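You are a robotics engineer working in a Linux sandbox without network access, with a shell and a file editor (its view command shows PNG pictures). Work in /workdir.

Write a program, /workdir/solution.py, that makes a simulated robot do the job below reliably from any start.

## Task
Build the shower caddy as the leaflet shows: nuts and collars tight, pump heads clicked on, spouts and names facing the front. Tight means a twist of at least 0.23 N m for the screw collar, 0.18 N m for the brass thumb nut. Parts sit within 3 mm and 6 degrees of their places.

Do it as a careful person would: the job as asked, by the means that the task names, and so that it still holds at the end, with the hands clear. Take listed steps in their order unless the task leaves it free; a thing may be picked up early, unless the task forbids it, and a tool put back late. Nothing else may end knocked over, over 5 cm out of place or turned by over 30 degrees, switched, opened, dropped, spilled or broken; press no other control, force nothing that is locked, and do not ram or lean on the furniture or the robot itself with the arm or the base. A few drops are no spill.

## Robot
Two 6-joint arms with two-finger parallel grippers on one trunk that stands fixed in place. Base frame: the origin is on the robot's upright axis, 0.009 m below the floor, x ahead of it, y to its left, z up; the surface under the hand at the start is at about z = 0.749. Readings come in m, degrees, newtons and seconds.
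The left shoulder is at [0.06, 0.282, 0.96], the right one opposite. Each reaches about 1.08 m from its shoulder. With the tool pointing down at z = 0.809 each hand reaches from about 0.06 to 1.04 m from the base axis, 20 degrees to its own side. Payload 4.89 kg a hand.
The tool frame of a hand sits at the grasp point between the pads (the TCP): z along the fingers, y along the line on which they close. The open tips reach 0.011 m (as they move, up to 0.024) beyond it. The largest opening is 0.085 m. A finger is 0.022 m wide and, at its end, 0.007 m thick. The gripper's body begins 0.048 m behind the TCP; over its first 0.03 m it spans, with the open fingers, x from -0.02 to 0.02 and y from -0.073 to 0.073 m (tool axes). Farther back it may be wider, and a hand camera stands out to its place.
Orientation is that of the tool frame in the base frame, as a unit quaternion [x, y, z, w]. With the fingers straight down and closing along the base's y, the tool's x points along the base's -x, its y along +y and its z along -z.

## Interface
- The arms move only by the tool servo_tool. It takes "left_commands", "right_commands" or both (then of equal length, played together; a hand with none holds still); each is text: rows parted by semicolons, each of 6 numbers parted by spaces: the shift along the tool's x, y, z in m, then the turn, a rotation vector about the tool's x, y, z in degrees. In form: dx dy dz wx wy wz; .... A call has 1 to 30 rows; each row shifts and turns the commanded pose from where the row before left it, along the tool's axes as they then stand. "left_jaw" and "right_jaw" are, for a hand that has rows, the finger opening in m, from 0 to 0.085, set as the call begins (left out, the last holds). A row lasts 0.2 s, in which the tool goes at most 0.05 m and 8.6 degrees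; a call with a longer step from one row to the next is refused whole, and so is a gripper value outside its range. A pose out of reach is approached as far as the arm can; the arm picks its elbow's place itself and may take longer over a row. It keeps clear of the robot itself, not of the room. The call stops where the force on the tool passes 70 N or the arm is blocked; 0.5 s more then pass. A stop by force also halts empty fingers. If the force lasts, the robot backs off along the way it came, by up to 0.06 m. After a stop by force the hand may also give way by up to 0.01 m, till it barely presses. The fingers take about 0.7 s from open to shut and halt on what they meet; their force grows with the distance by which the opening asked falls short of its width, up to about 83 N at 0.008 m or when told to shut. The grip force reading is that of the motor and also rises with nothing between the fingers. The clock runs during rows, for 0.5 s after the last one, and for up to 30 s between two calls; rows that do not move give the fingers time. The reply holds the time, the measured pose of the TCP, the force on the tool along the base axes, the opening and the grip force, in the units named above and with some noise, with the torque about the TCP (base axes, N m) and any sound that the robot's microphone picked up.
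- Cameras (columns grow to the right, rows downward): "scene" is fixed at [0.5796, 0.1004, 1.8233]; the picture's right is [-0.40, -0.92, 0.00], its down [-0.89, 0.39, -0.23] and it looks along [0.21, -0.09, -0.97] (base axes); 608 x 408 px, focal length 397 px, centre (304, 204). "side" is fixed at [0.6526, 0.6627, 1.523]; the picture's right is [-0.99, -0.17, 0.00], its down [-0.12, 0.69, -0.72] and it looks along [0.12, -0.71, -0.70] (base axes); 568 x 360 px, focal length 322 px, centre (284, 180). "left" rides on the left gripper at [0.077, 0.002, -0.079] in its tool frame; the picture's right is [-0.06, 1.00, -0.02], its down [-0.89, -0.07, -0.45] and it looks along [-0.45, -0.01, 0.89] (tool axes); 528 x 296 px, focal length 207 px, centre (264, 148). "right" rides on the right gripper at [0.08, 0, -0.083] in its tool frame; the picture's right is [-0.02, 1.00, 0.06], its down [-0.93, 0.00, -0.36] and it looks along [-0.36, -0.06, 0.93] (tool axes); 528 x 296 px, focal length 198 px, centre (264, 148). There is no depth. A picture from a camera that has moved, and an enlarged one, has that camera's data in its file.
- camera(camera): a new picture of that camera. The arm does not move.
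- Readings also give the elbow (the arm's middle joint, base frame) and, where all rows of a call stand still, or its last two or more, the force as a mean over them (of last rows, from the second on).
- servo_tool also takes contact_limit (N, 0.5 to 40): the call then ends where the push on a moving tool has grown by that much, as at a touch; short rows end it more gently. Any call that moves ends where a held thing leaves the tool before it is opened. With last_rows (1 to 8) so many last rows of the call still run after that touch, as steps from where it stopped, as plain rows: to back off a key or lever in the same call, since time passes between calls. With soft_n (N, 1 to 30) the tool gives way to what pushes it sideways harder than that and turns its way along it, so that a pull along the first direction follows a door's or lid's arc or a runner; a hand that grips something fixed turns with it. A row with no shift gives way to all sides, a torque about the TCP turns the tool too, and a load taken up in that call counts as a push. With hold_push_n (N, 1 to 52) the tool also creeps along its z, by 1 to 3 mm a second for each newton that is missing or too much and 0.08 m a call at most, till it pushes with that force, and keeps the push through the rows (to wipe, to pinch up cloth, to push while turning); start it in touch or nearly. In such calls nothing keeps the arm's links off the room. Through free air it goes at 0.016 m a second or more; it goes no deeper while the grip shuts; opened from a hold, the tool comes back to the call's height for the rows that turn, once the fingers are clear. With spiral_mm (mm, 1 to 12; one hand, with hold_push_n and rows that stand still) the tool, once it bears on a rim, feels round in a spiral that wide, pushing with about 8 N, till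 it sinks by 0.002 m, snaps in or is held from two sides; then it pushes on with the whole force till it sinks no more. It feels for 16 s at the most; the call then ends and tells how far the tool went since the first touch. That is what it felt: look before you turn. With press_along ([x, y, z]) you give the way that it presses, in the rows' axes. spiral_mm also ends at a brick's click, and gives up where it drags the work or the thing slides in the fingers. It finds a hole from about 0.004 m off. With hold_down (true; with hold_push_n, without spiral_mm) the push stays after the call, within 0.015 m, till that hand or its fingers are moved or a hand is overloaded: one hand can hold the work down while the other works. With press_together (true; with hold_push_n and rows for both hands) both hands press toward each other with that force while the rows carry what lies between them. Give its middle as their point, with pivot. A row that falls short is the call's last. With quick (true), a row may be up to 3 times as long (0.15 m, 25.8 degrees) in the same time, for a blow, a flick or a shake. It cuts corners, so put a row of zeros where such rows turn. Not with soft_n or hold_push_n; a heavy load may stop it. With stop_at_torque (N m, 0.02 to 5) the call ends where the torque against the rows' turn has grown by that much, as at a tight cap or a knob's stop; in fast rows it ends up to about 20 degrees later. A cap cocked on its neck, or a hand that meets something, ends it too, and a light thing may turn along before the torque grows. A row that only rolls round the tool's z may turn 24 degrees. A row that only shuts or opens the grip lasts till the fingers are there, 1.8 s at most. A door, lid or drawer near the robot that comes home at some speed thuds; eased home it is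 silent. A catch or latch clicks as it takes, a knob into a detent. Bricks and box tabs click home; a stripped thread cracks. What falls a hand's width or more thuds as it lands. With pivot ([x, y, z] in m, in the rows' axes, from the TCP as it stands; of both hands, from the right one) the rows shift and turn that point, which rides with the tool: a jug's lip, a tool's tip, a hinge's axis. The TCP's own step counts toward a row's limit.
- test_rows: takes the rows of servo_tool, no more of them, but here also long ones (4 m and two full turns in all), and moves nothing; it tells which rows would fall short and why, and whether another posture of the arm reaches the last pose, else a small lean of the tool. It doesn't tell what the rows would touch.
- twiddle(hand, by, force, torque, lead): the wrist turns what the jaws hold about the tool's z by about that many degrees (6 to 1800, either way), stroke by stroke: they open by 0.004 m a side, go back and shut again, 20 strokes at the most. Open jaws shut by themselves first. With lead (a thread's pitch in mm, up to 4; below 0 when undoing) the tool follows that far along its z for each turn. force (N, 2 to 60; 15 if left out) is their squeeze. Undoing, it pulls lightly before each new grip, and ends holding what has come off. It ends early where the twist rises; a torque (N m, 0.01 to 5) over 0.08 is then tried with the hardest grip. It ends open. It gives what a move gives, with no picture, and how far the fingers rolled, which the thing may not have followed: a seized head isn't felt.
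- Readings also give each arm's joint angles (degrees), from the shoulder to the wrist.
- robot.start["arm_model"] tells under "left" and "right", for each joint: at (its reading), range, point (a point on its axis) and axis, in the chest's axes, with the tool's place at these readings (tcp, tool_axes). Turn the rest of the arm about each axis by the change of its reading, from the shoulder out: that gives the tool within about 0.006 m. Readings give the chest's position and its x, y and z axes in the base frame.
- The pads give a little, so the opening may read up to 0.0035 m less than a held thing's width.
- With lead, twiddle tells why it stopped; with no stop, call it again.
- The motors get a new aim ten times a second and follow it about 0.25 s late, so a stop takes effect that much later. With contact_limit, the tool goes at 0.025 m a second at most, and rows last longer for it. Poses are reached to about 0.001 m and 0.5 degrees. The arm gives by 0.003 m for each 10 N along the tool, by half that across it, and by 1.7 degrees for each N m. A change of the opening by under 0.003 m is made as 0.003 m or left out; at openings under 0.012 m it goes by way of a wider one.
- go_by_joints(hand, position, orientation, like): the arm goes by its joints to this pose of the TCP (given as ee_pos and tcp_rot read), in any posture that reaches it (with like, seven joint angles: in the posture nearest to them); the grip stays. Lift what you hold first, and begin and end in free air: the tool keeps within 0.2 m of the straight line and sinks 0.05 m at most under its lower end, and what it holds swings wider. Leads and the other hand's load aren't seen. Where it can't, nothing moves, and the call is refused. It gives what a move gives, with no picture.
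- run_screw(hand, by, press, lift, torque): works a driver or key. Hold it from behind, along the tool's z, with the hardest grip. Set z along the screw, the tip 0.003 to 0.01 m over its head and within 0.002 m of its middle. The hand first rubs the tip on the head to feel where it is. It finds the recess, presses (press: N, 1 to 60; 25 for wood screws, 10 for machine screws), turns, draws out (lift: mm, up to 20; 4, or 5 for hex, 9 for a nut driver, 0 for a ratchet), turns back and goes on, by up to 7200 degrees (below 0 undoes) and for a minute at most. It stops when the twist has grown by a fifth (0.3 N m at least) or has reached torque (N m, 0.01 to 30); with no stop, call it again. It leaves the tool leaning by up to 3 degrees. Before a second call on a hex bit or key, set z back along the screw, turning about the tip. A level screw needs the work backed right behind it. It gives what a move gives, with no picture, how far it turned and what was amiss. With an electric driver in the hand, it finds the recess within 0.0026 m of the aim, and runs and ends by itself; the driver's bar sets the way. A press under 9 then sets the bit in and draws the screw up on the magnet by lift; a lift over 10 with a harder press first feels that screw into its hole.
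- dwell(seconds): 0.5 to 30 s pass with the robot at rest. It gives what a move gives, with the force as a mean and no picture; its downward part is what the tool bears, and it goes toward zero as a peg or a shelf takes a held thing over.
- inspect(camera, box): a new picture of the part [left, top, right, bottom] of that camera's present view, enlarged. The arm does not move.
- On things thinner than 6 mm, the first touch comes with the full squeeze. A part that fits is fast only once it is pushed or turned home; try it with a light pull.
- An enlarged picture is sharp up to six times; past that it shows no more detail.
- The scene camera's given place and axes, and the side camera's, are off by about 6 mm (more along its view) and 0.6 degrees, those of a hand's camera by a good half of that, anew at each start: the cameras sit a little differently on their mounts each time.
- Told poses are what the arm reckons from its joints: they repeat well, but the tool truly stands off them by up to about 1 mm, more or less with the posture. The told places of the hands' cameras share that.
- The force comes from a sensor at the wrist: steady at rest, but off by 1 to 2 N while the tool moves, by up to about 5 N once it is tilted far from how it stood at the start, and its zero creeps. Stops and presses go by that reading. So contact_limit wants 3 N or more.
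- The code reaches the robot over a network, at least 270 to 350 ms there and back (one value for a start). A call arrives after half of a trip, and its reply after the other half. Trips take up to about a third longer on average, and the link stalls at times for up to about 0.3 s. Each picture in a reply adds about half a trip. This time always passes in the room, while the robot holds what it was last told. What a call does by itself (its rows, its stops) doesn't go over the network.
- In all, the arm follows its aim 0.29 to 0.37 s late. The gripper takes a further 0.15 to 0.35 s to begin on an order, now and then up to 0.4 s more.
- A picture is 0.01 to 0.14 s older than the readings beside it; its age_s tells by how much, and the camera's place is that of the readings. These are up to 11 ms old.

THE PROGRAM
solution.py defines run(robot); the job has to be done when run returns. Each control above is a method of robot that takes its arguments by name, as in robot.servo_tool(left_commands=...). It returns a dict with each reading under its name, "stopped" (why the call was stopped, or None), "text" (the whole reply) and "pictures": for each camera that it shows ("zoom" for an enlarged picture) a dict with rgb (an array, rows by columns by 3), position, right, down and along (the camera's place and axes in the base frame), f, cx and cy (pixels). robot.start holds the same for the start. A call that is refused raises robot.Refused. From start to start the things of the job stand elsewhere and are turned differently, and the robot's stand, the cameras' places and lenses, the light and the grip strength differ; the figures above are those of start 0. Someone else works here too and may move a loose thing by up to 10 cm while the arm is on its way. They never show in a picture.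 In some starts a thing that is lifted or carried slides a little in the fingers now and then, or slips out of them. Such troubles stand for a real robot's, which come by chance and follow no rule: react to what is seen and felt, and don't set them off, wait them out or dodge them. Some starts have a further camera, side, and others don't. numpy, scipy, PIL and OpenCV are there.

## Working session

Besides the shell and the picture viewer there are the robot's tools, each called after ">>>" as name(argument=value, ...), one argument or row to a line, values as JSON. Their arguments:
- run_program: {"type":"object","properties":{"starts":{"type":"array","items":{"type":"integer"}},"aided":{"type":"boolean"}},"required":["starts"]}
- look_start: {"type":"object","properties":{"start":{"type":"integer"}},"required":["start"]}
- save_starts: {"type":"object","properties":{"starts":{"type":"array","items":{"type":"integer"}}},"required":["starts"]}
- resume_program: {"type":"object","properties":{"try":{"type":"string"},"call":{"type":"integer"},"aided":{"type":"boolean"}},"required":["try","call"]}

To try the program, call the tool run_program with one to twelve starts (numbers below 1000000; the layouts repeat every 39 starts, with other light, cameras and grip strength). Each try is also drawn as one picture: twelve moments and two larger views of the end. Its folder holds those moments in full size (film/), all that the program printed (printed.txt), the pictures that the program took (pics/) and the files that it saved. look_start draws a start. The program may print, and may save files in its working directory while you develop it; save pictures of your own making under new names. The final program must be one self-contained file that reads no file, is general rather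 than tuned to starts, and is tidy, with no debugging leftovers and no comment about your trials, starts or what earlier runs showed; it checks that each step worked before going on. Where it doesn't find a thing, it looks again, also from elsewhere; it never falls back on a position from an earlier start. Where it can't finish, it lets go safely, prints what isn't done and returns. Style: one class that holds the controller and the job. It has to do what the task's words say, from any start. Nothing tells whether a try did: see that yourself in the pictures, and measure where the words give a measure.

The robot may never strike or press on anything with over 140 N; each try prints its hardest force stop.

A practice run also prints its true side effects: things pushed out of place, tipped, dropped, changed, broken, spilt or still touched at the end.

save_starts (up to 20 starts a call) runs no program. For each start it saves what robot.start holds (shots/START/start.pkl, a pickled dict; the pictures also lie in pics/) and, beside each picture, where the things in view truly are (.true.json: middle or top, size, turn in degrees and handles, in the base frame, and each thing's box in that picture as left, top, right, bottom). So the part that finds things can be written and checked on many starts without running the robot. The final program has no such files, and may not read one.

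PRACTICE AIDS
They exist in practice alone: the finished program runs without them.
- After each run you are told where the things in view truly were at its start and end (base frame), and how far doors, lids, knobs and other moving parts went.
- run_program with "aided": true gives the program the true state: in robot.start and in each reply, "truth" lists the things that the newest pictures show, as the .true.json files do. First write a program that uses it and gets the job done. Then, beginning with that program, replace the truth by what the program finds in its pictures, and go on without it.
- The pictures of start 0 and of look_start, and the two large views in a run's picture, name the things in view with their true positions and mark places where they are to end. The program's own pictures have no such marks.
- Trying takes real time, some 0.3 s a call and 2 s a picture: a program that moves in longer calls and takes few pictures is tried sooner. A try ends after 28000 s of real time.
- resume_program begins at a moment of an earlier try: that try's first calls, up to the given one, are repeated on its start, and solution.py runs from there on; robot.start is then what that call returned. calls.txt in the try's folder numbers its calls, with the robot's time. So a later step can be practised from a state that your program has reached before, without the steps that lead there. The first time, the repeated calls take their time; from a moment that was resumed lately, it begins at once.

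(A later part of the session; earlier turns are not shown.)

```bash
cd /workdir && cat src/f_move.py
```

```text
    # ------------------------------------------------------------ moving

    def play(self, steps, jaw=None, **options):
        """Sends each hand its steps, one for each row. Returns whether a stop that was asked for ended them."""
        count = max(map(len, steps.values()))
        for first in range(0, count, 30):
            call = dict(options)
            for hand, each in steps.items():
                part = np.array([*each, *[STILL] * (count - len(each))][first:first + 30])
                rows = np.c_[part[:, :3, 3] / 1000, turn_between(STILL, part)]
                call[f"{hand}_commands"] = "; ".join(" ".join(f"{value:.6f}" for value in row) for row in rows)
                if jaw is not None:
                    call[f"{hand}_jaw"] = float(np.clip(jaw, 0, 85)) / 1000
            self.note(self.robot.servo_tool(**call))
            stopped = self.reading["stopped"]
            if stopped and ("left the tool" in stopped or not set(options) - {"quick"}):
                raise RuntimeError(stopped)
            if stopped:
                return True
        return False

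    def lead(self, hand, poses, rest=0, **options):
        """Leads a hand through the poses and lets it rest for some rows."""
        return self.play({hand: steps_along([self.tool(hand), *poses]) + [STILL] * rest}, **options)

    def steer(self, hand, goal, **options):
        self.lead(hand, eased(self.tool(hand), goal), **options)

    def feel(self, hand, goal, force=5, step=2.0):
        """Moves slowly to a pose. Returns whether a touch ended the move."""
        return self.lead(hand, straight(self.tool(hand), goal, step), contact_limit=force)

    def jaws(self, hand, opening):
        self.play({hand: [STILL]}, opening)

    def path(self, hand, goal, opening):
        """Poses that take a hand, and what it holds, over all that is in the way and down to the goal."""
        start, held = self.tool(hand), self.held if self.held and self.held.hand == hand else None
        chart = widened(relief(self.floor, self.others(held and held.thing)), 12)
        points = np.vstack([skin(finger_shape(opening), 8), HAND_SKIN]
                           + ([apply(held.offset, underside(held.thing.shape))] if held else []))

        def room(tools):
            free = np.minimum(headroom(chart, apply(tools, points)), headroom(chart, posture(hand, tools).underside))
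            if held:
                return free - (30 if held.thing.name == "base" else 16)
            return np.minimum(free - 25, tools[:, 2, 3] - self.table - 170)

        way = route(hand, start, goal, room)
        poses = eased(start, way[0])
        for a, b in zip(way, way[1:]):
            poses += straight(a, b, 48, 8.4)
        return poses + eased(way[-1], goal)

    def travel(self, hand, goal, jaw=None):
        """Takes a hand to a pose through free air, after the other hand has made way."""
        for other in HANDS:
            if other != hand and length((self.tool(other) - station(other, *self.PARK))[:3, 3]) > 30:
                self.lead(other, self.path(other, station(other, *self.PARK), self.gap(other)))
        self.lead(hand, self.path(hand, goal, max(jaw or 0, self.gap(hand))), jaw=jaw)

    def station_both(self, *place):
        paths = {hand: self.path(hand, station(hand, *place), 85) for hand in HANDS}
        self.play({hand: steps_along([self.tool(hand), *paths[hand]]) for hand in HANDS}, 85)

    def let_go(self, hand, rise):
        """Opens the fingers a little and lifts the hand."""
        self.held = None
        self.jaws(hand, self.gap(hand) + self.RELEASE + 1)
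        self.steer(hand, moved(self.tool(hand), rise * Z))

    # ------------------------------------------------------------ planning

    def charts(self, *but):
        chart = relief(self.floor, self.others(*but))
        return {margin: widened(chart, margin) for margin in (2, 5, 10, 20)}

    def options(self, thing, pose, charts, slack):
        """For a thing in this pose: the cheapest grasp and its cost, by hand and family."""
        if thing.name not in self.grasps:
            self.grasps[thing.name] = grasps(thing, self.scale)
        best = {}
        for width in {grasp.width for grasp in self.grasps[thing.name]}:
            group = [grasp for grasp in self.grasps[thing.name] if grasp.width == width]
            tools = self.off_table(pose @ np.array([grasp.pose for grasp in group]), width)
            for hand in HANDS:
                costs = strain(hand, tools, width + slack, charts, max(thing.kind.entry + 20, 40))
                for i in np.flatnonzero(np.isfinite(costs) & (abs(tools[:, 2, 1]) < 0.12)):
                    if costs[i] < best.get((hand, group[i].family), [np.inf])[0]:
                        best[hand, group[i].family] = (costs[i], group[i])
        return best

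    def off_table(self, tools, width):
        """Tool poses raised as far as it takes for the pads to clear the table."""
        lowest = apply(tools, np.array([(11, 0, tip(width)), (-11, 0, tip(width))]))[..., 2].min(-1)
        return moved(tools, np.multiply.outer(np.maximum(self.table + 0.8 - lowest, 0), Z))

    def free(self, chart, poses, points):
        """In which of the poses the points all lie over bare table."""
        return np.all(abs(chart[cells(apply(poses, points))] - self.table) < 1, axis=-1)

    def stopover(self, thing, picks, places, charts):
        """A pose on the table in which a thing can be put down and taken anew, and the plan that gets it there."""
        spots = np.mgrid[620:900:20, -500:501:20, :1].reshape(3, -1).T + self.table * Z
        around = np.vstack([ring(0, 0, 0, 0, 0, r, 5) for r in np.linspace(0, thing.radius + 25, 5)])
        spots = spots[self.free(charts[10], frame(spots), around)]
        poses = [thing.pose @ about(Z, 180)] if self.racked(thing, thing.pose) else []
        for target in ((700, 0), (720, thing.pose[1, 3] / 2), (720, thing.pose[1, 3])) if len(spots) else ():
            spot = spots[length(spots[:, :2] - target).argmin()]
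            turns = np.arange(0, 360 / thing.kind.sides, 30)
            poses += list(frame(spot) @ about(Z, turns) @ frame(-thing.middle * (1, 1, 0)))
        ways = []
        for pose in poses:
            there = self.options(thing, pose, charts, self.APPROACH)
            first, second = pair(picks, there), pair(there, places)
            if first and second:
                ways.append((first.cost + second.cost - 40 * self.racked(thing, pose), pose, first))
        return min(ways, key=lambda way: way[0], default=(0, None, None))[1:]

    # ------------------------------------------------------------ taking and placing

    def hover(self, thing, plan):
        """Brings the open hand over a thing and measures the thing from there. Returns the picture."""
        grip_pose = thing.pose @ plan.pick.pose
        self.travel(plan.hand, reachable(plan.hand, moved(grip_pose, np.clip(thing.radius, 40, 135) * Z)),
                    plan.pick.width + self.APPROACH)
        return self.locate(plan.hand, thing, 14)

    def take(self, thing, plan):
        """Grips the thing that the hand hovers over."""
        hand, width = plan.hand, plan.pick.width
        goal = self.off_table(thing.pose @ plan.pick.pose, width)
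        above = moved(goal, (self.tool(hand)[2, 3] - goal[2, 3]) * Z)
        self.lead(hand, straight(self.tool(hand), reachable(hand, above))
                  + eased(reachable(hand, above), moved(goal, 20 * Z)))
        if self.feel(hand, goal, 6, 4) and self.tool(hand)[2, 3] > goal[2, 3] + 2.5:
            raise RuntimeError(f"the fingers met something beside the {thing.name}")
        self.jaws(hand, width - thing.kind.squeeze)
        if not -4.5 < self.gap(hand) - width < 2.5 or self.gap(hand) < 1.5:
            raise RuntimeError(f"the {thing.name} is not between the fingers")
        offset = inverse(self.tool(hand)) @ thing.pose
        nominal = inverse(plan.pick.pose)
        offset = moved(inverse(plan.place.pose), apply(offset - nominal, plan.pick.point) * (1, 0, 1))
        self.held = Record(thing=thing, hand=hand, offset=offset, point=plan.place.point, width=width,
                           origin=self.tool(hand) @ offset)

    def carry(self, pose):
        self.travel(self.held.hand, pose @ inverse(self.held.offset))
        self.held.thing.pose = self.in_hand()

    def in_hand(self):
        return self.tool(self.held.hand) @ self.held.offset

    def check_grip(self, view):
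        """Measures how the held thing sits in the fingers."""
        held, thing, tool = self.held, self.held.thing, self.tool(self.held.hand)
        give = min(self.gap(held.hand) / held.width, 1) if thing.name == "bottle" else 1
        squash = tool @ np.diag([1, give, 1, 1]) @ inverse(tool)
        pose, closing = squash @ self.in_hand(), tool[:3, 1]
        axes = np.array([np.cross(closing, pose[:3, 2]), closing, pose[:3, 2]]).T
        pivot = apply(pose, held.point)
        clear, found = refine([view], thing, pose, (0.7, 0.4, 0.3, 0.2, 0.7, 1), axes, pivot)
        if clear < 0.58:
            swung = moved(pose, turn=np.outer(np.arange(-12, 13, 2), closing), pivot=pivot)
            _, guess = sweep(view, thing, swung, 8, axes[:, 0], view.blockers)
            slid = refine([view], thing, guess, (1, 1, 1, 0.3, 2, 3), axes, pivot)
            clear, found = slid if slid[0] > max(clear + 0.08, 0.5) else (clear, found)
        if clear > 0.3:
            held.offset = inverse(squash @ tool) @ found
        elif coverage(view, thing, pose, thing.colour) < 0.3:
            raise RuntimeError(f"the {thing.name} has left the fingers")

    def put_down(self, pose):
        """Stands the held thing on the table, or back in its rack."""
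        hand, thing = self.held.hand, self.held.thing
        entry = thing.kind.entry * self.scale if pose[2, 3] > self.table + 3 else 0
        self.carry(moved(pose, (entry + 10) * Z))
        self.check_grip(self.close_up(hand, apply(self.in_hand(), thing.corners), 8))
        self.steer(hand, moved(pose, (entry + 4) * Z) @ inverse(self.held.offset))
        self.feel(hand, moved(pose, -1.5 * Z) @ inverse(self.held.offset), 3)
        thing.pose = pose
        self.let_go(hand, 40)

    def insert(self, step):
        """Sets the held thing into its seat, lets go and looks whether it is there."""
        hand, thing = self.held.hand, self.held.thing
        entry = thing.kind.entry * self.scale
        self.carry(moved(self.seat(step), (entry + 10) * Z))
        for attempt in range(4):
            host = self.host(step)
            mouth = apply(moved(self.seat(step), entry * Z), thing.corners * (1, 1, 0))
            view = self.close_up(hand, np.vstack([mouth - 22 * Z * (entry > 0), apply(self.in_hand(), thing.corners)]), 14)
            self.check_grip(view)
            thing.pose = self.in_hand()
            self.fit(view, host, 6)
            goal = self.seat(step) @ inverse(self.held.offset)
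            self.steer(hand, moved(goal, (entry + 3) * Z))
            self.feel(hand, moved(goal, -Z), thing.kind.push, 2 if entry < 30 else 4)
            if self.tool(hand)[2, 3] > goal[2, 3] + 2 and attempt:
                self.play({hand: [STILL] * 3}, hold_push_n=max(thing.kind.push, 8), spiral_mm=1 + attempt,
                          press_along=list(-self.tool(hand)[2, :3]))
            if self.tool(hand)[2, 3] < goal[2, 3] + 2:
                break
            self.steer(hand, moved(self.tool(hand), (goal[2, 3] + entry + 10 - self.tool(hand)[2, 3]) * Z))
        else:
            raise RuntimeError(f"the {thing.name} does not go in")
        thing.pose, thing.seat = self.seat(step), step
        self.let_go(hand, 40)
        self.confirm(hand, thing)

    def host(self, step):
        """The thing that guides a step's part into its seat."""
        place = apply(self.base.pose, self.scale * step.place)
        return min((thing for thing in self.known(step.host) if thing.seat or thing is self.base),
                   key=lambda thing: length(thing.pose[:2, 3] - place[:2]))

    def seat(self, step):
        pose, host = self.base.pose @ frame(self.scale * step.place), self.host(step)
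        if host is not self.base:
            pose[:2, 3] = apply(host.pose, self.scale * (step.place - host.seat.place) * (1, 1, 0))[:2]
        return pose

    def confirm(self, hand, thing):
        """Checks by sight that a thing sits where it is meant to."""
        meant = thing.pose
        self.locate(hand, thing, 5)
        off = apply(thing.pose, thing.middle) - apply(meant, thing.middle)
        turn = turn_between(meant, thing.pose) * (1, 1, thing.kind.sides < ROUND)
        if length(off) > 2.8 or length(turn) > 5:
            raise RuntimeError(f"the {thing.name} sits askew")

    # ------------------------------------------------------------ screwing and pressing

    def stroke_plan(self, thing):
        """The hand, and the tool poses 10 degrees apart, of the handiest clockwise stroke round a thing."""
        charts, turns, choices = self.charts(thing), about(Z, -10 * np.arange(72)), []
        for grasp in self.grasps[thing.name]:
            for hand in HANDS if grasp.closing == 0 and grasp.hold is thing.kind.grips[0] else ():
                tools = turns @ grasp.pose
                placed = moved(thing.pose, -6 * Z) @ tools
                costs = strain(hand, placed, grasp.width + self.RELEASE, charts, 30)
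                runs, count = ndimage.label(np.isfinite(costs))
                choices += [(np.mean(costs[runs == run]) + grasp.cost + 900 / np.sum(runs == run), hand, grasp,
                             tools[runs == run][:31]) for run in range(1, count + 1) if np.sum(runs == run) > 3]
        if not choices:
            raise RuntimeError(f"no hand can turn the {thing.name}")
        return min(choices, key=lambda choice: choice[0])[1:]

    def screw(self, thing):
        """Runs a nut or collar down its thread stroke by stroke and tightens it."""
        step = thing.seat
        hand, grasp, arc = self.stroke_plan(thing)
        opening, span = grasp.width + self.RELEASE, 10 * (len(arc) - 1)
        upright = frame(thing.pose[:3, 3], heading(thing.pose) * Z)
        self.travel(hand, moved(upright @ arc[0], 24 * Z), opening)
        self.locate(hand, thing, 5)
        upright[:2, 3] = thing.pose[:2, 3]
        axis, pitch = upright[:3, 3], step.pitch / 360
        depth = axis[2] - self.seat(step)[2, 3] + step.sink * self.scale

        def swing(angle, pace, sink=0.0):
            shares = np.linspace(0, 1, int(abs(angle) / pace) + 2)[:, None]
            return list(moved(self.tool(hand), -sink * shares * Z, -angle * shares * Z, axis)[1:])

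        def swung():
            return (heading(upright @ arc[0] @ inverse(self.tool(hand))) + 20) % 360 - 20

        def tighten(torque):
            self.jaws(hand, 0)
            slack = self.twist(hand)
            return (self.lead(hand, swing(min(span - swung() - 15, 60), 2.5), stop_at_torque=0.17)
                    and self.lead(hand, swing(15, 2.5), stop_at_torque=torque + max(slack - self.twist(hand), 0)))

        sunk, margin, tight = 0.0, 0.13, False
        self.steer(hand, moved(upright @ arc[0], 12 * Z))
        self.feel(hand, upright @ arc[0], 8, 4)
        for _ in range(int(1.7 * step.sink / pitch / span) + 6):
            stroke = [self.tool(hand)] * 2 + [moved(pose, -Z) for pose in swing(span, 8.4 if grasp.tilt else 23, pitch * span)]
            snug = self.lead(hand, stroke, jaw=grasp.width - 3.5, stop_at_torque=0.12 + 0.006 * abs(grasp.tilt))
            if snug and span - swung() > 25:
                tight = tighten(step.torque + margin)
                margin *= 0.7 if sunk >= depth else 1
            if tight:
                break
            sunk = min(sunk + pitch * swung(), depth)
            back = [self.tool(hand)] * 2 + swing(-swung(), 14 if grasp.tilt else 25)
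            self.lead(hand, back + [moved(upright @ arc[0], -sunk * Z)], jaw=opening, quick=True)
        self.let_go(hand, 30)
        thing.pose = moved(upright, -depth * Z)
        if not tight:
            raise RuntimeError(f"the {thing.name} does not get tight")
        self.confirm(hand, thing)

    def click_on(self, thing):
        """Presses a head down with the shut fingertips until it snaps onto its stem."""
        top = Record(name="head top", kind=HEAD_TOP, shape=thing.shape)
        choices = self.options(top, moved(thing.pose, -20 * Z), self.charts(thing, *self.known("pump")), 0)
        plan = pair(choices, choices)
        if not plan:
            raise RuntimeError("no hand can press the head")
        hand, touch = plan.hand, self.seat(thing.seat) @ plan.pick.pose
        self.travel(hand, moved(touch, 12 * Z), 0)
        self.feel(hand, moved(touch, -4 * Z), 4, 3)
        rest, gone, snapped = self.force(hand)[2], 0, False
        while not snapped and gone < 75 and self.force(hand)[2] - rest < 56:
            stride = 3 if self.force(hand)[2] - rest > 44 else 6 if gone else 18
            self.lead(hand, straight(self.tool(hand), moved(self.tool(hand), -stride * Z), 4))
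            gone, snapped = gone + stride, "snap" in self.reading["text"]
        self.lead(hand, straight(self.tool(hand), moved(self.tool(hand), (gone + 25) * Z), 12))
        if not snapped:
            raise RuntimeError("the head does not click on")
        thing.pose = moved(self.seat(thing.seat), -thing.seat.sink * self.scale * Z)
        self.confirm(hand, thing)
```

```bash
cd /workdir && cat src/g_job.py; cat dev/harness.py; cat dev/mk.sh; cat dev/ld.py; cat dev/ed.py; cat dev/ov.sh
```

```text
    # ------------------------------------------------------------ bringing the base within reach

    def awkwardness(self, poses):
        """How hard it is to build on the base in each of these poses."""
        columns = apply(poses, self.scale * np.array([(x, ROW, 0) for x in COLUMNS]))[..., :2]
        left, right = (np.maximum(length(columns - (60, 420 * side)) - 880, 0).mean(-1) for side in HANDS.values())
        askew = abs(wrap(heading(poses) + 90))
        return 0.4 * left + 0.6 * right + np.where(askew > 45, 300, np.maximum(askew - 15, 0) / 2)

    def base_move(self):
        """A better pose for the base and the plan that gets it there, if the gain is worth the move."""
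        base, charts = self.base, self.charts(self.base)
        headings = np.r_[-125:-54:7, heading(base.pose) + np.arange(-14, 15, 7)]
        x, y, turn = (grid.ravel() for grid in np.meshgrid(np.arange(660, 1000, 8), np.arange(-220, 221, 20), headings))
        goals = frame(np.c_[x, y, 0 * x + self.table], np.outer(turn, Z))
        gains = self.awkwardness(base.pose) - self.awkwardness(goals) - 0.1 * length((goals - base.pose)[:, :2, 3])
        goals = goals[np.argsort(-gains)[:np.sum(gains > 12)]]
        sole = underside(base.shape[:1])
        goals = goals[self.free(charts[20], goals, sole[::7])]
        goals = goals[self.free(charts[20], goals, np.vstack([sole, sole + 22 * Y]))]
        picks = self.options(base, base.pose, charts, self.APPROACH)
        for goal in goals[np.unique(np.geomspace(1, len(goals), 80).astype(int) - 1)] if len(goals) else ():
            slides = self.free(charts[2], np.array(straight(base.pose, goal, 5, 2)), sole).all()
            places = self.options(base, goal, charts, self.APPROACH)
            plan = pair(picks, {key: place for key, place in places.items() if slides or place[1].hold.lifts})
            if plan:
                return goal, plan, slides
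        return None

    def bring_base(self):
        """Slides or carries the base until it faces the robot and both hands can work on it."""
        for _ in range(4):
            move = self.base_move()
            if not move:
                return
            goal, plan, slides = move
            self.hover(self.base, plan)
            self.take(self.base, plan)
            if slides:
                self.lead(plan.hand, straight(self.tool(plan.hand), goal @ inverse(self.held.offset), 8, 2))
            else:
                tall = relief(self.floor, self.others(self.base)) > self.table + 45
                spots = frame(np.mgrid[-200:1:20, -100:101:20, :1].reshape(3, -1).T + goal[:3, 3])
                room = CELL * ndimage.distance_transform_edt(~tall)[cells(spots[:, :3, 3])]
                spot = spots[np.argmax(np.minimum(room, self.base.radius + 20) - 0.1 * length((spots - goal)[:, :3, 3]))]
                ways = [spot @ about(Z, heading(pose)) for pose in (self.base.pose, goal)]
                for pose in (*ways * int(length(turn_between(*ways)) > 45), goal):
                    self.carry(moved(pose, 60 * Z))
                self.steer(plan.hand, moved(goal, 15 * Z) @ inverse(self.held.offset))
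                self.feel(plan.hand, moved(goal, -10 * Z) @ inverse(self.held.offset), 25, 4)
            self.base.pose = goal
            self.let_go(plan.hand, 30)
            self.travel(plan.hand, reachable(plan.hand, moved(self.tool(plan.hand), 100 * Z)))
            self.locate(plan.hand, self.base, 14)

    # ------------------------------------------------------------ the steps

    def part_for(self, step):
        """The loose part for a step; like parts go to their seats in their order from left to right."""
        loose = sorted((thing for thing in self.known(step.name, step.colour) if not thing.seat),
                       key=lambda thing: -thing.pose[1, 3])
        if not loose:
            raise RuntimeError(f"no {step.name} is to be seen")
        return loose

    def deliver(self, step):
        """Takes a loose part to its seat, by way of the table where one grip will not do."""
        ways = []
        for rank, thing in enumerate(self.part_for(step)):
            charts = self.charts(thing)
            picks = self.options(thing, thing.pose, charts, self.APPROACH)
            places = self.options(thing, self.seat(step), charts, self.RELEASE)
            plan = pair(picks, places)
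            ways.append((plan.cost + 15 * rank if plan else 1000 if picks else 2000, thing, plan, picks, places, charts))
        _, thing, plan, picks, places, charts = min(ways, key=lambda way: way[0])
        unread, stop = thing.name == "name" and not thing.checked, None
        if not plan and not unread:
            stop, plan = self.stopover(thing, picks, places, charts)
        if not plan and not (unread and picks):
            raise RuntimeError(f"no hand can bring the {thing.name} to its seat")
        view = self.hover(thing, plan or pair(picks, picks))
        if unread and (self.read_name(view, thing) or not plan):
            return
        self.take(thing, plan)
        if stop is None:
            self.insert(step)
        else:
            self.put_down(stop)

    def install(self, step):
        for _ in range(5):
            thing = next((thing for thing in self.things if thing.seat is step), None)
            if thing:
                break
            self.deliver(step)
        else:
            raise RuntimeError(f"the {step.name} does not get to its seat")
        if step.pitch:
            self.screw(thing)
        elif step.sink:
            self.click_on(thing)
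        step.done = True

    def persist(self, action, *arguments):
        """Does something; after a mishap it frees the hands, looks again and tries anew."""
        for tries_left in reversed(range(self.TRIES)):
            try:
                return action(*arguments)
            except (RuntimeError, self.robot.Refused) as mishap:
                print(f"{mishap}")
                self.free_hands()
                if not tries_left:
                    raise
                self.review()

    def free_hands(self):
        """Puts back what a hand still holds and lifts the hands clear."""
        held = self.held
        if held and "left the tool" not in (self.reading["stopped"] or ""):
            self.put_down(held.origin)
        self.held = None
        for hand in HANDS:
            if self.tool(hand)[2, 3] < self.table + 260:
                self.let_go(hand, 30)

    def build(self):
        try:
            self.first_look()
            self.persist(self.bring_base)
            for step in self.steps:
                self.persist(self.install, step)
        except (RuntimeError, self.robot.Refused) as trouble:
            print(f"Stopped: {trouble}. Not done:", ", ".join(step.name for step in self.steps if not step.done))
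        self.station_both(*self.PARK)


def run(robot):
    CaddyBuilder(robot).build()


# ======================= dev harness
import time as _t, pickle as _p, os as _os, traceback as _tb
np.set_printoptions(precision=1, suppress=True, linewidth=200)
_log = open('log.txt', 'w', buffering=1); _S = Record(n=0, c=None, k=0, t0=_t.time()); _os.makedirs('ov', exist_ok=True)
def _say(*a): print('%6.1f #%d' % (_S.c.reading['time_s'], _S.n), *a, file=_log)
def _P(p): return '%s h%.1f t%.1f' % (p[:3, 3], heading(p), np.degrees(np.arccos(min(1, p[2, 2]))))
class _R:
    def __init__(s, r): s.r = r; s.start = r.start; s.Refused = r.Refused
    def __getattr__(s, name):
        def f(**k):
            r = getattr(s.r, name)(**k); _S.n += 1
            if name == 'servo_tool':
                h = 'left' if 'left_commands' in k else 'right'
                ex = [l.replace("; the commanded pose now lies on the row's line, as far along as the tool got", '')[:170] for l in r['text'].split('\n') if not l.startswith(('left_', 'right_', 'chest', 'time_s', 'left joints', 'right joints'))]
                print('%6.1f #%d   .' % (r['time_s'], _S.n), h[0], k[h + '_commands'].count(';') + 1, *[a[:5] + '=%.3g' % v for a, v in k.items() if not isinstance(v, (str, list))], 1000 * np.array(r[h + '_ee_pos']), 'F', np.array(r[h + '_contact_force']), 'T', *r[h + '_wrist_torque'], 'gap %.1f %.0f' % (1000 * r[h + '_finger_gap'], r[h + '_gripper_force']), 'e%.0f s%.0f' % tuple(r[h + '_joint angles'][3::3]), *ex, file=_log)
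            elif 'truth' in r: _S.truth = r['truth']
            return r
        return f
def _draw(view, items, tag):
    im = cv2.resize((255 * view.light[..., ::-1] ** .42).clip(0, 255).astype('u1'), None, fx=1.5, fy=1.5, interpolation=cv2.INTER_CUBIC) if not hasattr(view, 'im') else view.im
    for (shape, pose, others), c in items:
        for u in project(view, apply(pose, seen_edges(view, shape, pose, view.blockers + others, 6)[:, :3])): cv2.circle(im, tuple(np.round(((u + .5) * 1.5 - .5) * 16).astype(int)), 14, c, -1, cv2.LINE_AA, 4)
    cv2.putText(im, '%d %s' % (_S.n, tag), (4, 42 if hasattr(view, 'im') else 20), 0, .7, (0, 255, 255), 2); view.im = im
    cv2.imwrite('ov/%04d.jpg' % _S.n, im)
def _wrap(name, before=None, after=None):
    f = getattr(CaddyBuilder, name)
    def g(s, *a, **k):
        m = before(s, *a, **k) if before else None; r = None
        try: r = f(s, *a, **k); return r
        except Exception as e:
            if not hasattr(e, 'told'): e.told = 1; _say('!!!', name, repr(e)[:200])
            raise
        finally:
            if after: after(s, m, r, *a, **k)
    setattr(CaddyBuilder, name, g)
_refine = refine
def refine(*a, **k):
    r = _refine(*a, **k); _S.clear = r[0]; return r
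def _dump(s, tag): _p.dump({k: v for k, v in vars(s).items() if k not in ('robot', 'grasps', 'lens', 'reading') and (k != 'floor' or tag == 'first')} | {'reading': {k: v for k, v in s.reading.items() if k != 'pictures'}}, open('ov/%s.pkl' % tag, 'wb'))
def _fit(s, m, r, view, thing, *a, **k):
    _say('fit', thing.name, thing.colour, '%.2f' % _S.clear, _P(thing.pose), 'moved', apply(thing.pose - m, thing.middle), turn_between(m, thing.pose)); _draw(view, [((thing.shape, thing.pose, s.screens(thing, thing.pose)), (0, 0, 255))], '%s %.2f' % (thing.name, _S.clear))
_wrap('fit', lambda s, v, t, *a, **k: t.pose, _fit)
def _cg(s, m, r, view, *a):
    t = s.held.thing; _say('grip', t.name, '%.2f' % _S.clear, 'foot', (s.held.offset - m)[:3, 3], turn_between(m, s.held.offset)); _draw(view, [((t.shape, s.in_hand(), []), (0, 255, 0))], 'held %.2f' % _S.clear)
_wrap('check_grip', lambda s, *a: s.held.offset, _cg)
_wrap('close_up', None, lambda s, *a, **k: _dump(s, '%04d' % _S.n))
_wrap('hover', lambda s, t, p: _say('HOVER', t.name, t.colour, _P(t.pose), p.hand, 'tilt', p.pick.tilt, 'closing', p.pick.closing, p.place.closing, 'at', p.pick.point, 'cost %.0f' % p.cost))
_wrap('install', lambda s, st: _say('== STEP', st.name, st.colour, st.place, 'real %.0f cpu %.0f' % (_t.time() - _S.t0, _t.process_time())))
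def _fl(s, *a):
    _say('LOOK s=%.4f z=%.1f' % (s.scale, s.table), 'missing', [(t.name, t.colour) for g in s.missing() for t in g], ['%s %.2f' % (t.name, getattr(t, 'clear', 0)) for t in s.things if getattr(t, 'clear', 1) < .5]); _dump(s, 'first' if not _S.k else 'look%04d' % _S.n); _S.k += 1
_wrap('first_look', None, _fl); _wrap('review', lambda s, *a: _dump(s, 'pre%04d' % _S.n), _fl)
_wrap('base_move', None, lambda s, m, r: _say('BASE', _P(s.base.pose), '->', r and (_P(r[0]), r[2])))
_wrap('stroke_plan', None, lambda s, m, r, t: r and _say('SCREW', r[0], 'tilt', r[1].tilt, 'arc', 10 * len(r[2]) - 10))
_wrap('feel', None, lambda s, m, r, h, goal, *a, **k: _say('feel', r, (s.tool(h) - goal)[:3, 3]))
_wrap('steer', None, lambda s, m, r, h, goal, *a, **k: s.held and _say('steer', (s.tool(h) - goal)[:3, 3], turn_between(goal, s.tool(h))))
CaddyBuilder.TRIES = 2
for _n in ('take', 'insert', 'screw', 'click_on', 'bring_base', 'put_down', 'build'): _wrap(_n)
def run(robot):
    c = _S.c = CaddyBuilder(_R(robot))
    if 'STEPS' in globals(): c.steps = [s for i, s in enumerate(c.steps) if i in STEPS]
    try: c.build()
    except Exception: print(_tb.format_exc()[-1200:])
    _say('END real %.0f cpu %.0f' % (_t.time() - _S.t0, _t.process_time())); _dump(c, 'end')
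#!/bin/bash
# dev build: solution.py = src + harness (+ optional extra line)
cd /workdir; cat src/*.py dev/harness.py > solution.py; echo "$1" >> solution.py; python3 -m py_compile solution.py
import os; os.environ['OMP_NUM_THREADS']=os.environ['OPENBLAS_NUM_THREADS']='1'
import json,glob,sys,re,pickle,time
sys.path.insert(0,'/workdir/dev')
_src=''.join(open(f).read() for f in sorted(glob.glob('/workdir/src/*.py'))); open('/tmp/all.py','w').write(_src); exec(compile(_src,'/tmp/all.py','exec')); cv2.setNumThreads(0)
from truth import truth,start
from mont import mont
np.set_printoptions(precision=2,suppress=True,linewidth=170)
def pic(f):
    j=json.load(open(f[:-3]+'json')); j['rgb']=cv2.imread(f)[...,::-1].copy(); return j
def stitched(fs):
    p=[pic(f) for f in fs]; a=[q['rgb'] for q in p]
    return dict(p[0],rgb=np.vstack([np.hstack(a[:2]),np.hstack(a[2:])]))
def toolpose(r,h): return frame(1000*np.array(r[h+'_ee_pos']),Rotation.from_quat(r[h+'_tcp_rot']).as_rotvec(degrees=True))
def mount(i,h): s=start(i); return inverse(toolpose(s,h))@camera_pose(s['pictures'][h])
def survey_pics(i):
    fs=sorted(glob.glob(f'/workdir/runs/012_start{i}/pics/*zoom.png'))
    return [(c,stitched(fs[4*k:4*k+4])) for k,c in enumerate(['left','right']*3+['scene'])]
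def show(v,sets,k=1.,gam=.42):
    im=cv2.resize((255*v.light[...,::-1]**gam).clip(0,255).astype('u1'),None,fx=k,fy=k,interpolation=cv2.INTER_CUBIC)
    for P,c in zip(sets,itertools.cycle([(0,0,255),(0,255,0),(255,0,255),(0,255,255)])):
        for u in project(v,P):
            if abs(u).max()<3000: cv2.circle(im,tuple(np.round(((u+.5)*k-.5)*16).astype(int)),10,c,-1,cv2.LINE_AA,4)
    return im
def rundir(r): return '/workdir/runs/'+r.replace('_','_start',1)
def zooms(r):
    d=rundir(r); ns=[int(l.split()[0]) for l in open(d+'/calls.txt') if 'inspect' in l]
    return dict(zip(ns,sorted(glob.glob(d+'/pics/*zoom.png'),key=lambda f:int(f.split('/')[-1].split('_')[0]))))
def state(r,tag):
    c=CaddyBuilder(Record(start=start(0))); d=rundir(r); c.floor=pickle.load(open(d+'/ov/first.pkl','rb'))['floor']
    vars(c).update(pickle.load(open(d+'/ov/%s.pkl'%('%04d'%tag if isinstance(tag,int) else tag),'rb')))
    for t in c.things: vars(t).update({k:v for k,v in vars(c.new_thing(t.name,t.colour)).items() if k not in ('pose','seat','checked') or not hasattr(t,k)})
    return c
def moment(r,n):
    """builder state and view of close-up call n"""
    c=state(r,n); p=pic(zooms(r)[n]); h=min(HANDS,key=lambda h:length(c.tool(h)[:3,3]-camera_pose(p)[:3,3]))
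    return c,c.develop(h,p)
def events(r,pat): return [(int(m[0]),m[1]) for m in re.findall(r'#(\d+) (%s.*)'%pat,open(rundir(r)+'/log.txt').read())]
def over(v,items,k=1.5,txt=''):
    im=show(v,[apply(P,seen_edges(v,t.shape,P,v.blockers+o,5)[:,:3]) for t,P,o in items],k); cv2.putText(im,txt,(4,20),0,.7,(0,255,255),2); return im
import glob
def sub(a,b):
    fs=[f for f in sorted(glob.glob('/workdir/src/*.py')) if a in open(f).read()]
    assert len(fs)==1 and open(fs[0]).read().count(a)==1,('matches',fs,a[:80])
    s=open(fs[0]).read(); open(fs[0],'w').write(s.replace(a,b))
def method(name,new):
    """replace a def (any indent) by new text; empty text deletes it"""
    import re
    hits=[]
    for f in sorted(glob.glob('/workdir/src/*.py')):
        s=open(f).read()
        for m in re.finditer(r'^( {0,4})def %s\(.*\n(?:\n*\1 .*\n)*'%name,s,re.M): hits.append((f,s,m))
    assert len(hits)==1,(name,len(hits))
    f,s,m=hits[0]; new=new.strip('\n')
    open(f,'w').write(s[:m.start()]+new+'\n'+s[m.end():] if new else s[:m.start()].rstrip('\n')+'\n'+s[m.end():])
#!/bin/bash
# ov.sh cols scale run:n,n,n run:n ...
c=$1; s=$2; shift 2; fs=()
for a in "$@"; do r=${a%%:*}; IFS=, read -ra ns <<< "${a##*:}"; for n in "${ns[@]}"; do fs+=(/workdir/runs/${r/_/_start}/ov/$(printf %04d $n).jpg); done; done
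rm -f /workdir/view/a.png; python3 /workdir/dev/mont.py /workdir/view/a.png $c $s "${fs[@]}"
```

```bash
cd /workdir && grep -n "== STEP\|!!!" runs/014_start1/log.txt; sed -n '/STEP pump/,$p' runs/014_start1/log.txt | cut -c1-200 | head -40
```

```text
7:  22.8 #32 == STEP tray None [  0.  -25.1   6. ] real 69 cpu 26
34:  97.6 #49 == STEP bottle green [-70.  28.   6.] real 140 cpu 27
53: 132.0 #62 == STEP bottle orange [ 0. 28.  6.] real 173 cpu 28
71: 156.5 #74 == STEP bottle pink [70. 28.  6.] real 199 cpu 28
89: 181.0 #86 == STEP plate None [  0.  28. 106.] real 226 cpu 29
107: 205.9 #98 == STEP pump None [-70.   28.   25.5] real 252 cpu 30
126: 241.9 #111 == STEP pump None [ 0.  28.  25.5] real 287 cpu 31
144: 269.4 #123 == STEP pump None [70.  28.  25.5] real 317 cpu 32
162: 297.3 #135 == STEP collar None [-70.   28.  127.6] real 346 cpu 33
225: 446.6 #178 == STEP collar None [  0.   28.  127.6] real 622 cpu 34
269: 528.2 #203 !!! insert RuntimeError('the collar does not go in')
283: 554.9 #225 == STEP collar None [  0.   28.  127.6] real 799 cpu 35
327: 638.9 #250 !!! insert RuntimeError('the collar does not go in')
 205.9 #98 == STEP pump None [-70.   28.   25.5] real 252 cpu 30
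 205.9 #98 HOVER pump light [ 841.3 -293.8  742.2] h-1.2 t1.0 right tilt -25 closing 90 190 at [  0.    0.  113.5] cost 13
 213.6 #99   . l 27 [ 415.9  598.1 1098.4] F [0.6 0.2 0.4] T -0.02 0.09 0.01 gap 50.8 0 e110 s-46
 219.4 #100   . r 22 right=0.0269 [ 833.9 -291.8  915.9] F [0.4 1.2 0.9] T -0.15 0.1 -0.08 gap 26.5 0 e87 s0
 219.4 #101 fit pump light 0.78 [ 842.4 -292.2  742.1] h-1.2 t1.4 moved [ 0.3  0.4 -0.1] [ 0.9 -0.7  0.1]
 221.7 #102   . r 4 [ 832.5 -292.   895.6] F [0.2 0.4 1.5] T -0.04 0.12 -0.02 gap 26.5 0 e89 s1
 223.9 #103   . r 6 conta=6 [ 833.4 -292.1  875.1] F [0.6 0.9 1.3] T -0.09 0.15 -0.04 gap 26.5 0 e89 s0
 223.9 #103 feel False [ 0.4  0.3 -0.3]
 225.9 #104   . r 1 right=0.00594 [ 833.4 -292.1  875.2] F [0.  0.9 1.2] T -0.09 0.07 -0.03 gap 12.8 55 e89 s0
 230.3 #105   . r 17 [ 864.1   43.2 1003.8] F [0.2 0.3 0.8] T -0.05 0.07 0.02 gap 12.8 55 e44 s1
 230.3 #106 grip pump 0.58 foot [ 0.8 -0.1 -0.2] [ 0.1  0.2 -0. ]
 230.3 #106 fit bottle green 0.79 [867.8  44.9 737.8] h-80.4 t0.1 moved [-1.3 -0.2  0. ] [-0.  -0.   0.1]
 232.2 #107   . r 1 [862.   42.6 996.7] F [0.2 1.1 0.9] T -0.15 0.09 -0.04 gap 12.8 55 e46 s1
 232.2 #107 steer [-0.5 -0.3 -0.3] [-0.2 -0.1 -0. ]
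 238.7 #108   . r 27 conta=10 [862.4  43.1 890.3] F [0.3 0.6 3.8] T -0.07 0.06 -0.03 gap 12.8 56 e53 s1
 238.7 #108 feel False [-0.1  0.2  0.8]
 240.3 #109   . r 1 right=0.0218 [862.3  43.  889.3] F [0.7 1.1 1.1] T -0.15 0.14 -0.03 gap 22.1 0 e53 s1
 241.9 #110   . r 3 [862.3  43.  929.1] F [0.4 0.8 0.8] T -0.1 0.1 -0.02 gap 22.1 0 e51 s1
 241.9 #111 fit pump light 0.72 [870.2  46.1 757. ] h-79.3 t1.0 moved [ 1.4  0.7 -0. ] [ 0.5 -0.9  0. ]
 241.9 #111 == STEP pump None [ 0.  28.  25.5] real 287 cpu 31
 241.9 #111 HOVER pump light [ 802. -331.  742.] h0.1 t1.4 right tilt -20 closing 90 190 at [  0.    0.  113.5] cost 10
 247.2 #112   . r 17 right=0.0269 [ 794.7 -328.2  914.9] F [0.1 0.2 0.4] T -0.01 0.02 0.02 gap 27.3 0 e92 s-4
 247.2 #113 fit pump light 0.77 [ 801.7 -329.4  741.9] h0.2 t0.7 moved [-0.4  0.1 -0. ] [ 1.3 -0.1  0. ]
 249.5 #114   . r 4 [ 793.8 -328.9  894.9] F [0.2 0.9 1.4] T -0.09 0.1 -0.03 gap 27.3 0 e93 s-4
 251.5 #115   . r 5 conta=6 [ 792.6 -329.1  874.8] F [0.8 0.5 1. ] T -0.08 0.17 0.0 gap 27.3 0 e94 s-4
 251.5 #115 feel False [-1.   0.5 -0.4]
 253.8 #116   . r 1 right=0.00594 [ 792.6 -329.1  874.8] F [0.5 0.3 1. ] T -0.04 0.12 0.0 gap 12.8 92 e94 s-4
 258.0 #117   . r 16 [ 875.1  -25.  1004. ] F [0.4 0.7 1.2] T -0.12 0.11 -0.03 gap 12.8 92 e45 s-4
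 258.0 #118 grip pump 0.52 foot [ 1.   0.1 -0.2] [-0.   0.2  0. ]
 258.0 #118 fit bottle orange 0.85 [881.  -23.  737.9] h-77.1 t0.0 moved [-1.4 -0.3  0. ] [-0. -0.  2.]
 259.8 #119   . r 1 [874.1 -25.5 996.6] F [0.  0.5 1.4] T -0.09 0.04 0.0 gap 12.8 92 e46 s-4
 259.8 #119 steer [-0.4 -0.  -0.1] [ 0.1 -0.   0.1]
 266.2 #120   . r 27 conta=10 [872.8 -25.6 890.4] F [0.5 0.5 1.7] T -0.09 0.1 -0.02 gap 12.8 92 e55 s-3
 266.2 #120 feel False [-1.7 -0.1  1.2]
 267.8 #121   . r 1 right=0.0218 [872.9 -25.6 890.4] F [0.9 0.6 0.6] T -0.09 0.14 -0.02 gap 22.1 0 e54 s-3
 269.4 #122   . r 3 [872.9 -25.4 929.7] F [ 0.1  0.7 -0.3] T -0.08 -0.01 -0.03 gap 22.1 0 e52 s-3
 269.4 #123 fit pump light 0.64 [881.3 -22.4 757.1] h-79.3 t0.7 moved [-0.3  0.2  0. ] [ 0.3 -0.6  0. ]
 269.4 #123 == STEP pump None [70.  28.  25.5] real 317 cpu 32
 269.4 #123 HOVER pump light [ 760.9 -368.6  742.2] h-0.5 t1.0 right tilt -15 closing 80 180 at [  0.    0.  113.5] cost 8
 274.6 #124   . r 17 right=0.0269 [ 755.  -366.1  913.2] F [0.3 0.5 1.1] T -0.06 0.09 -0.02 gap 26.9 0 e96 s4
```

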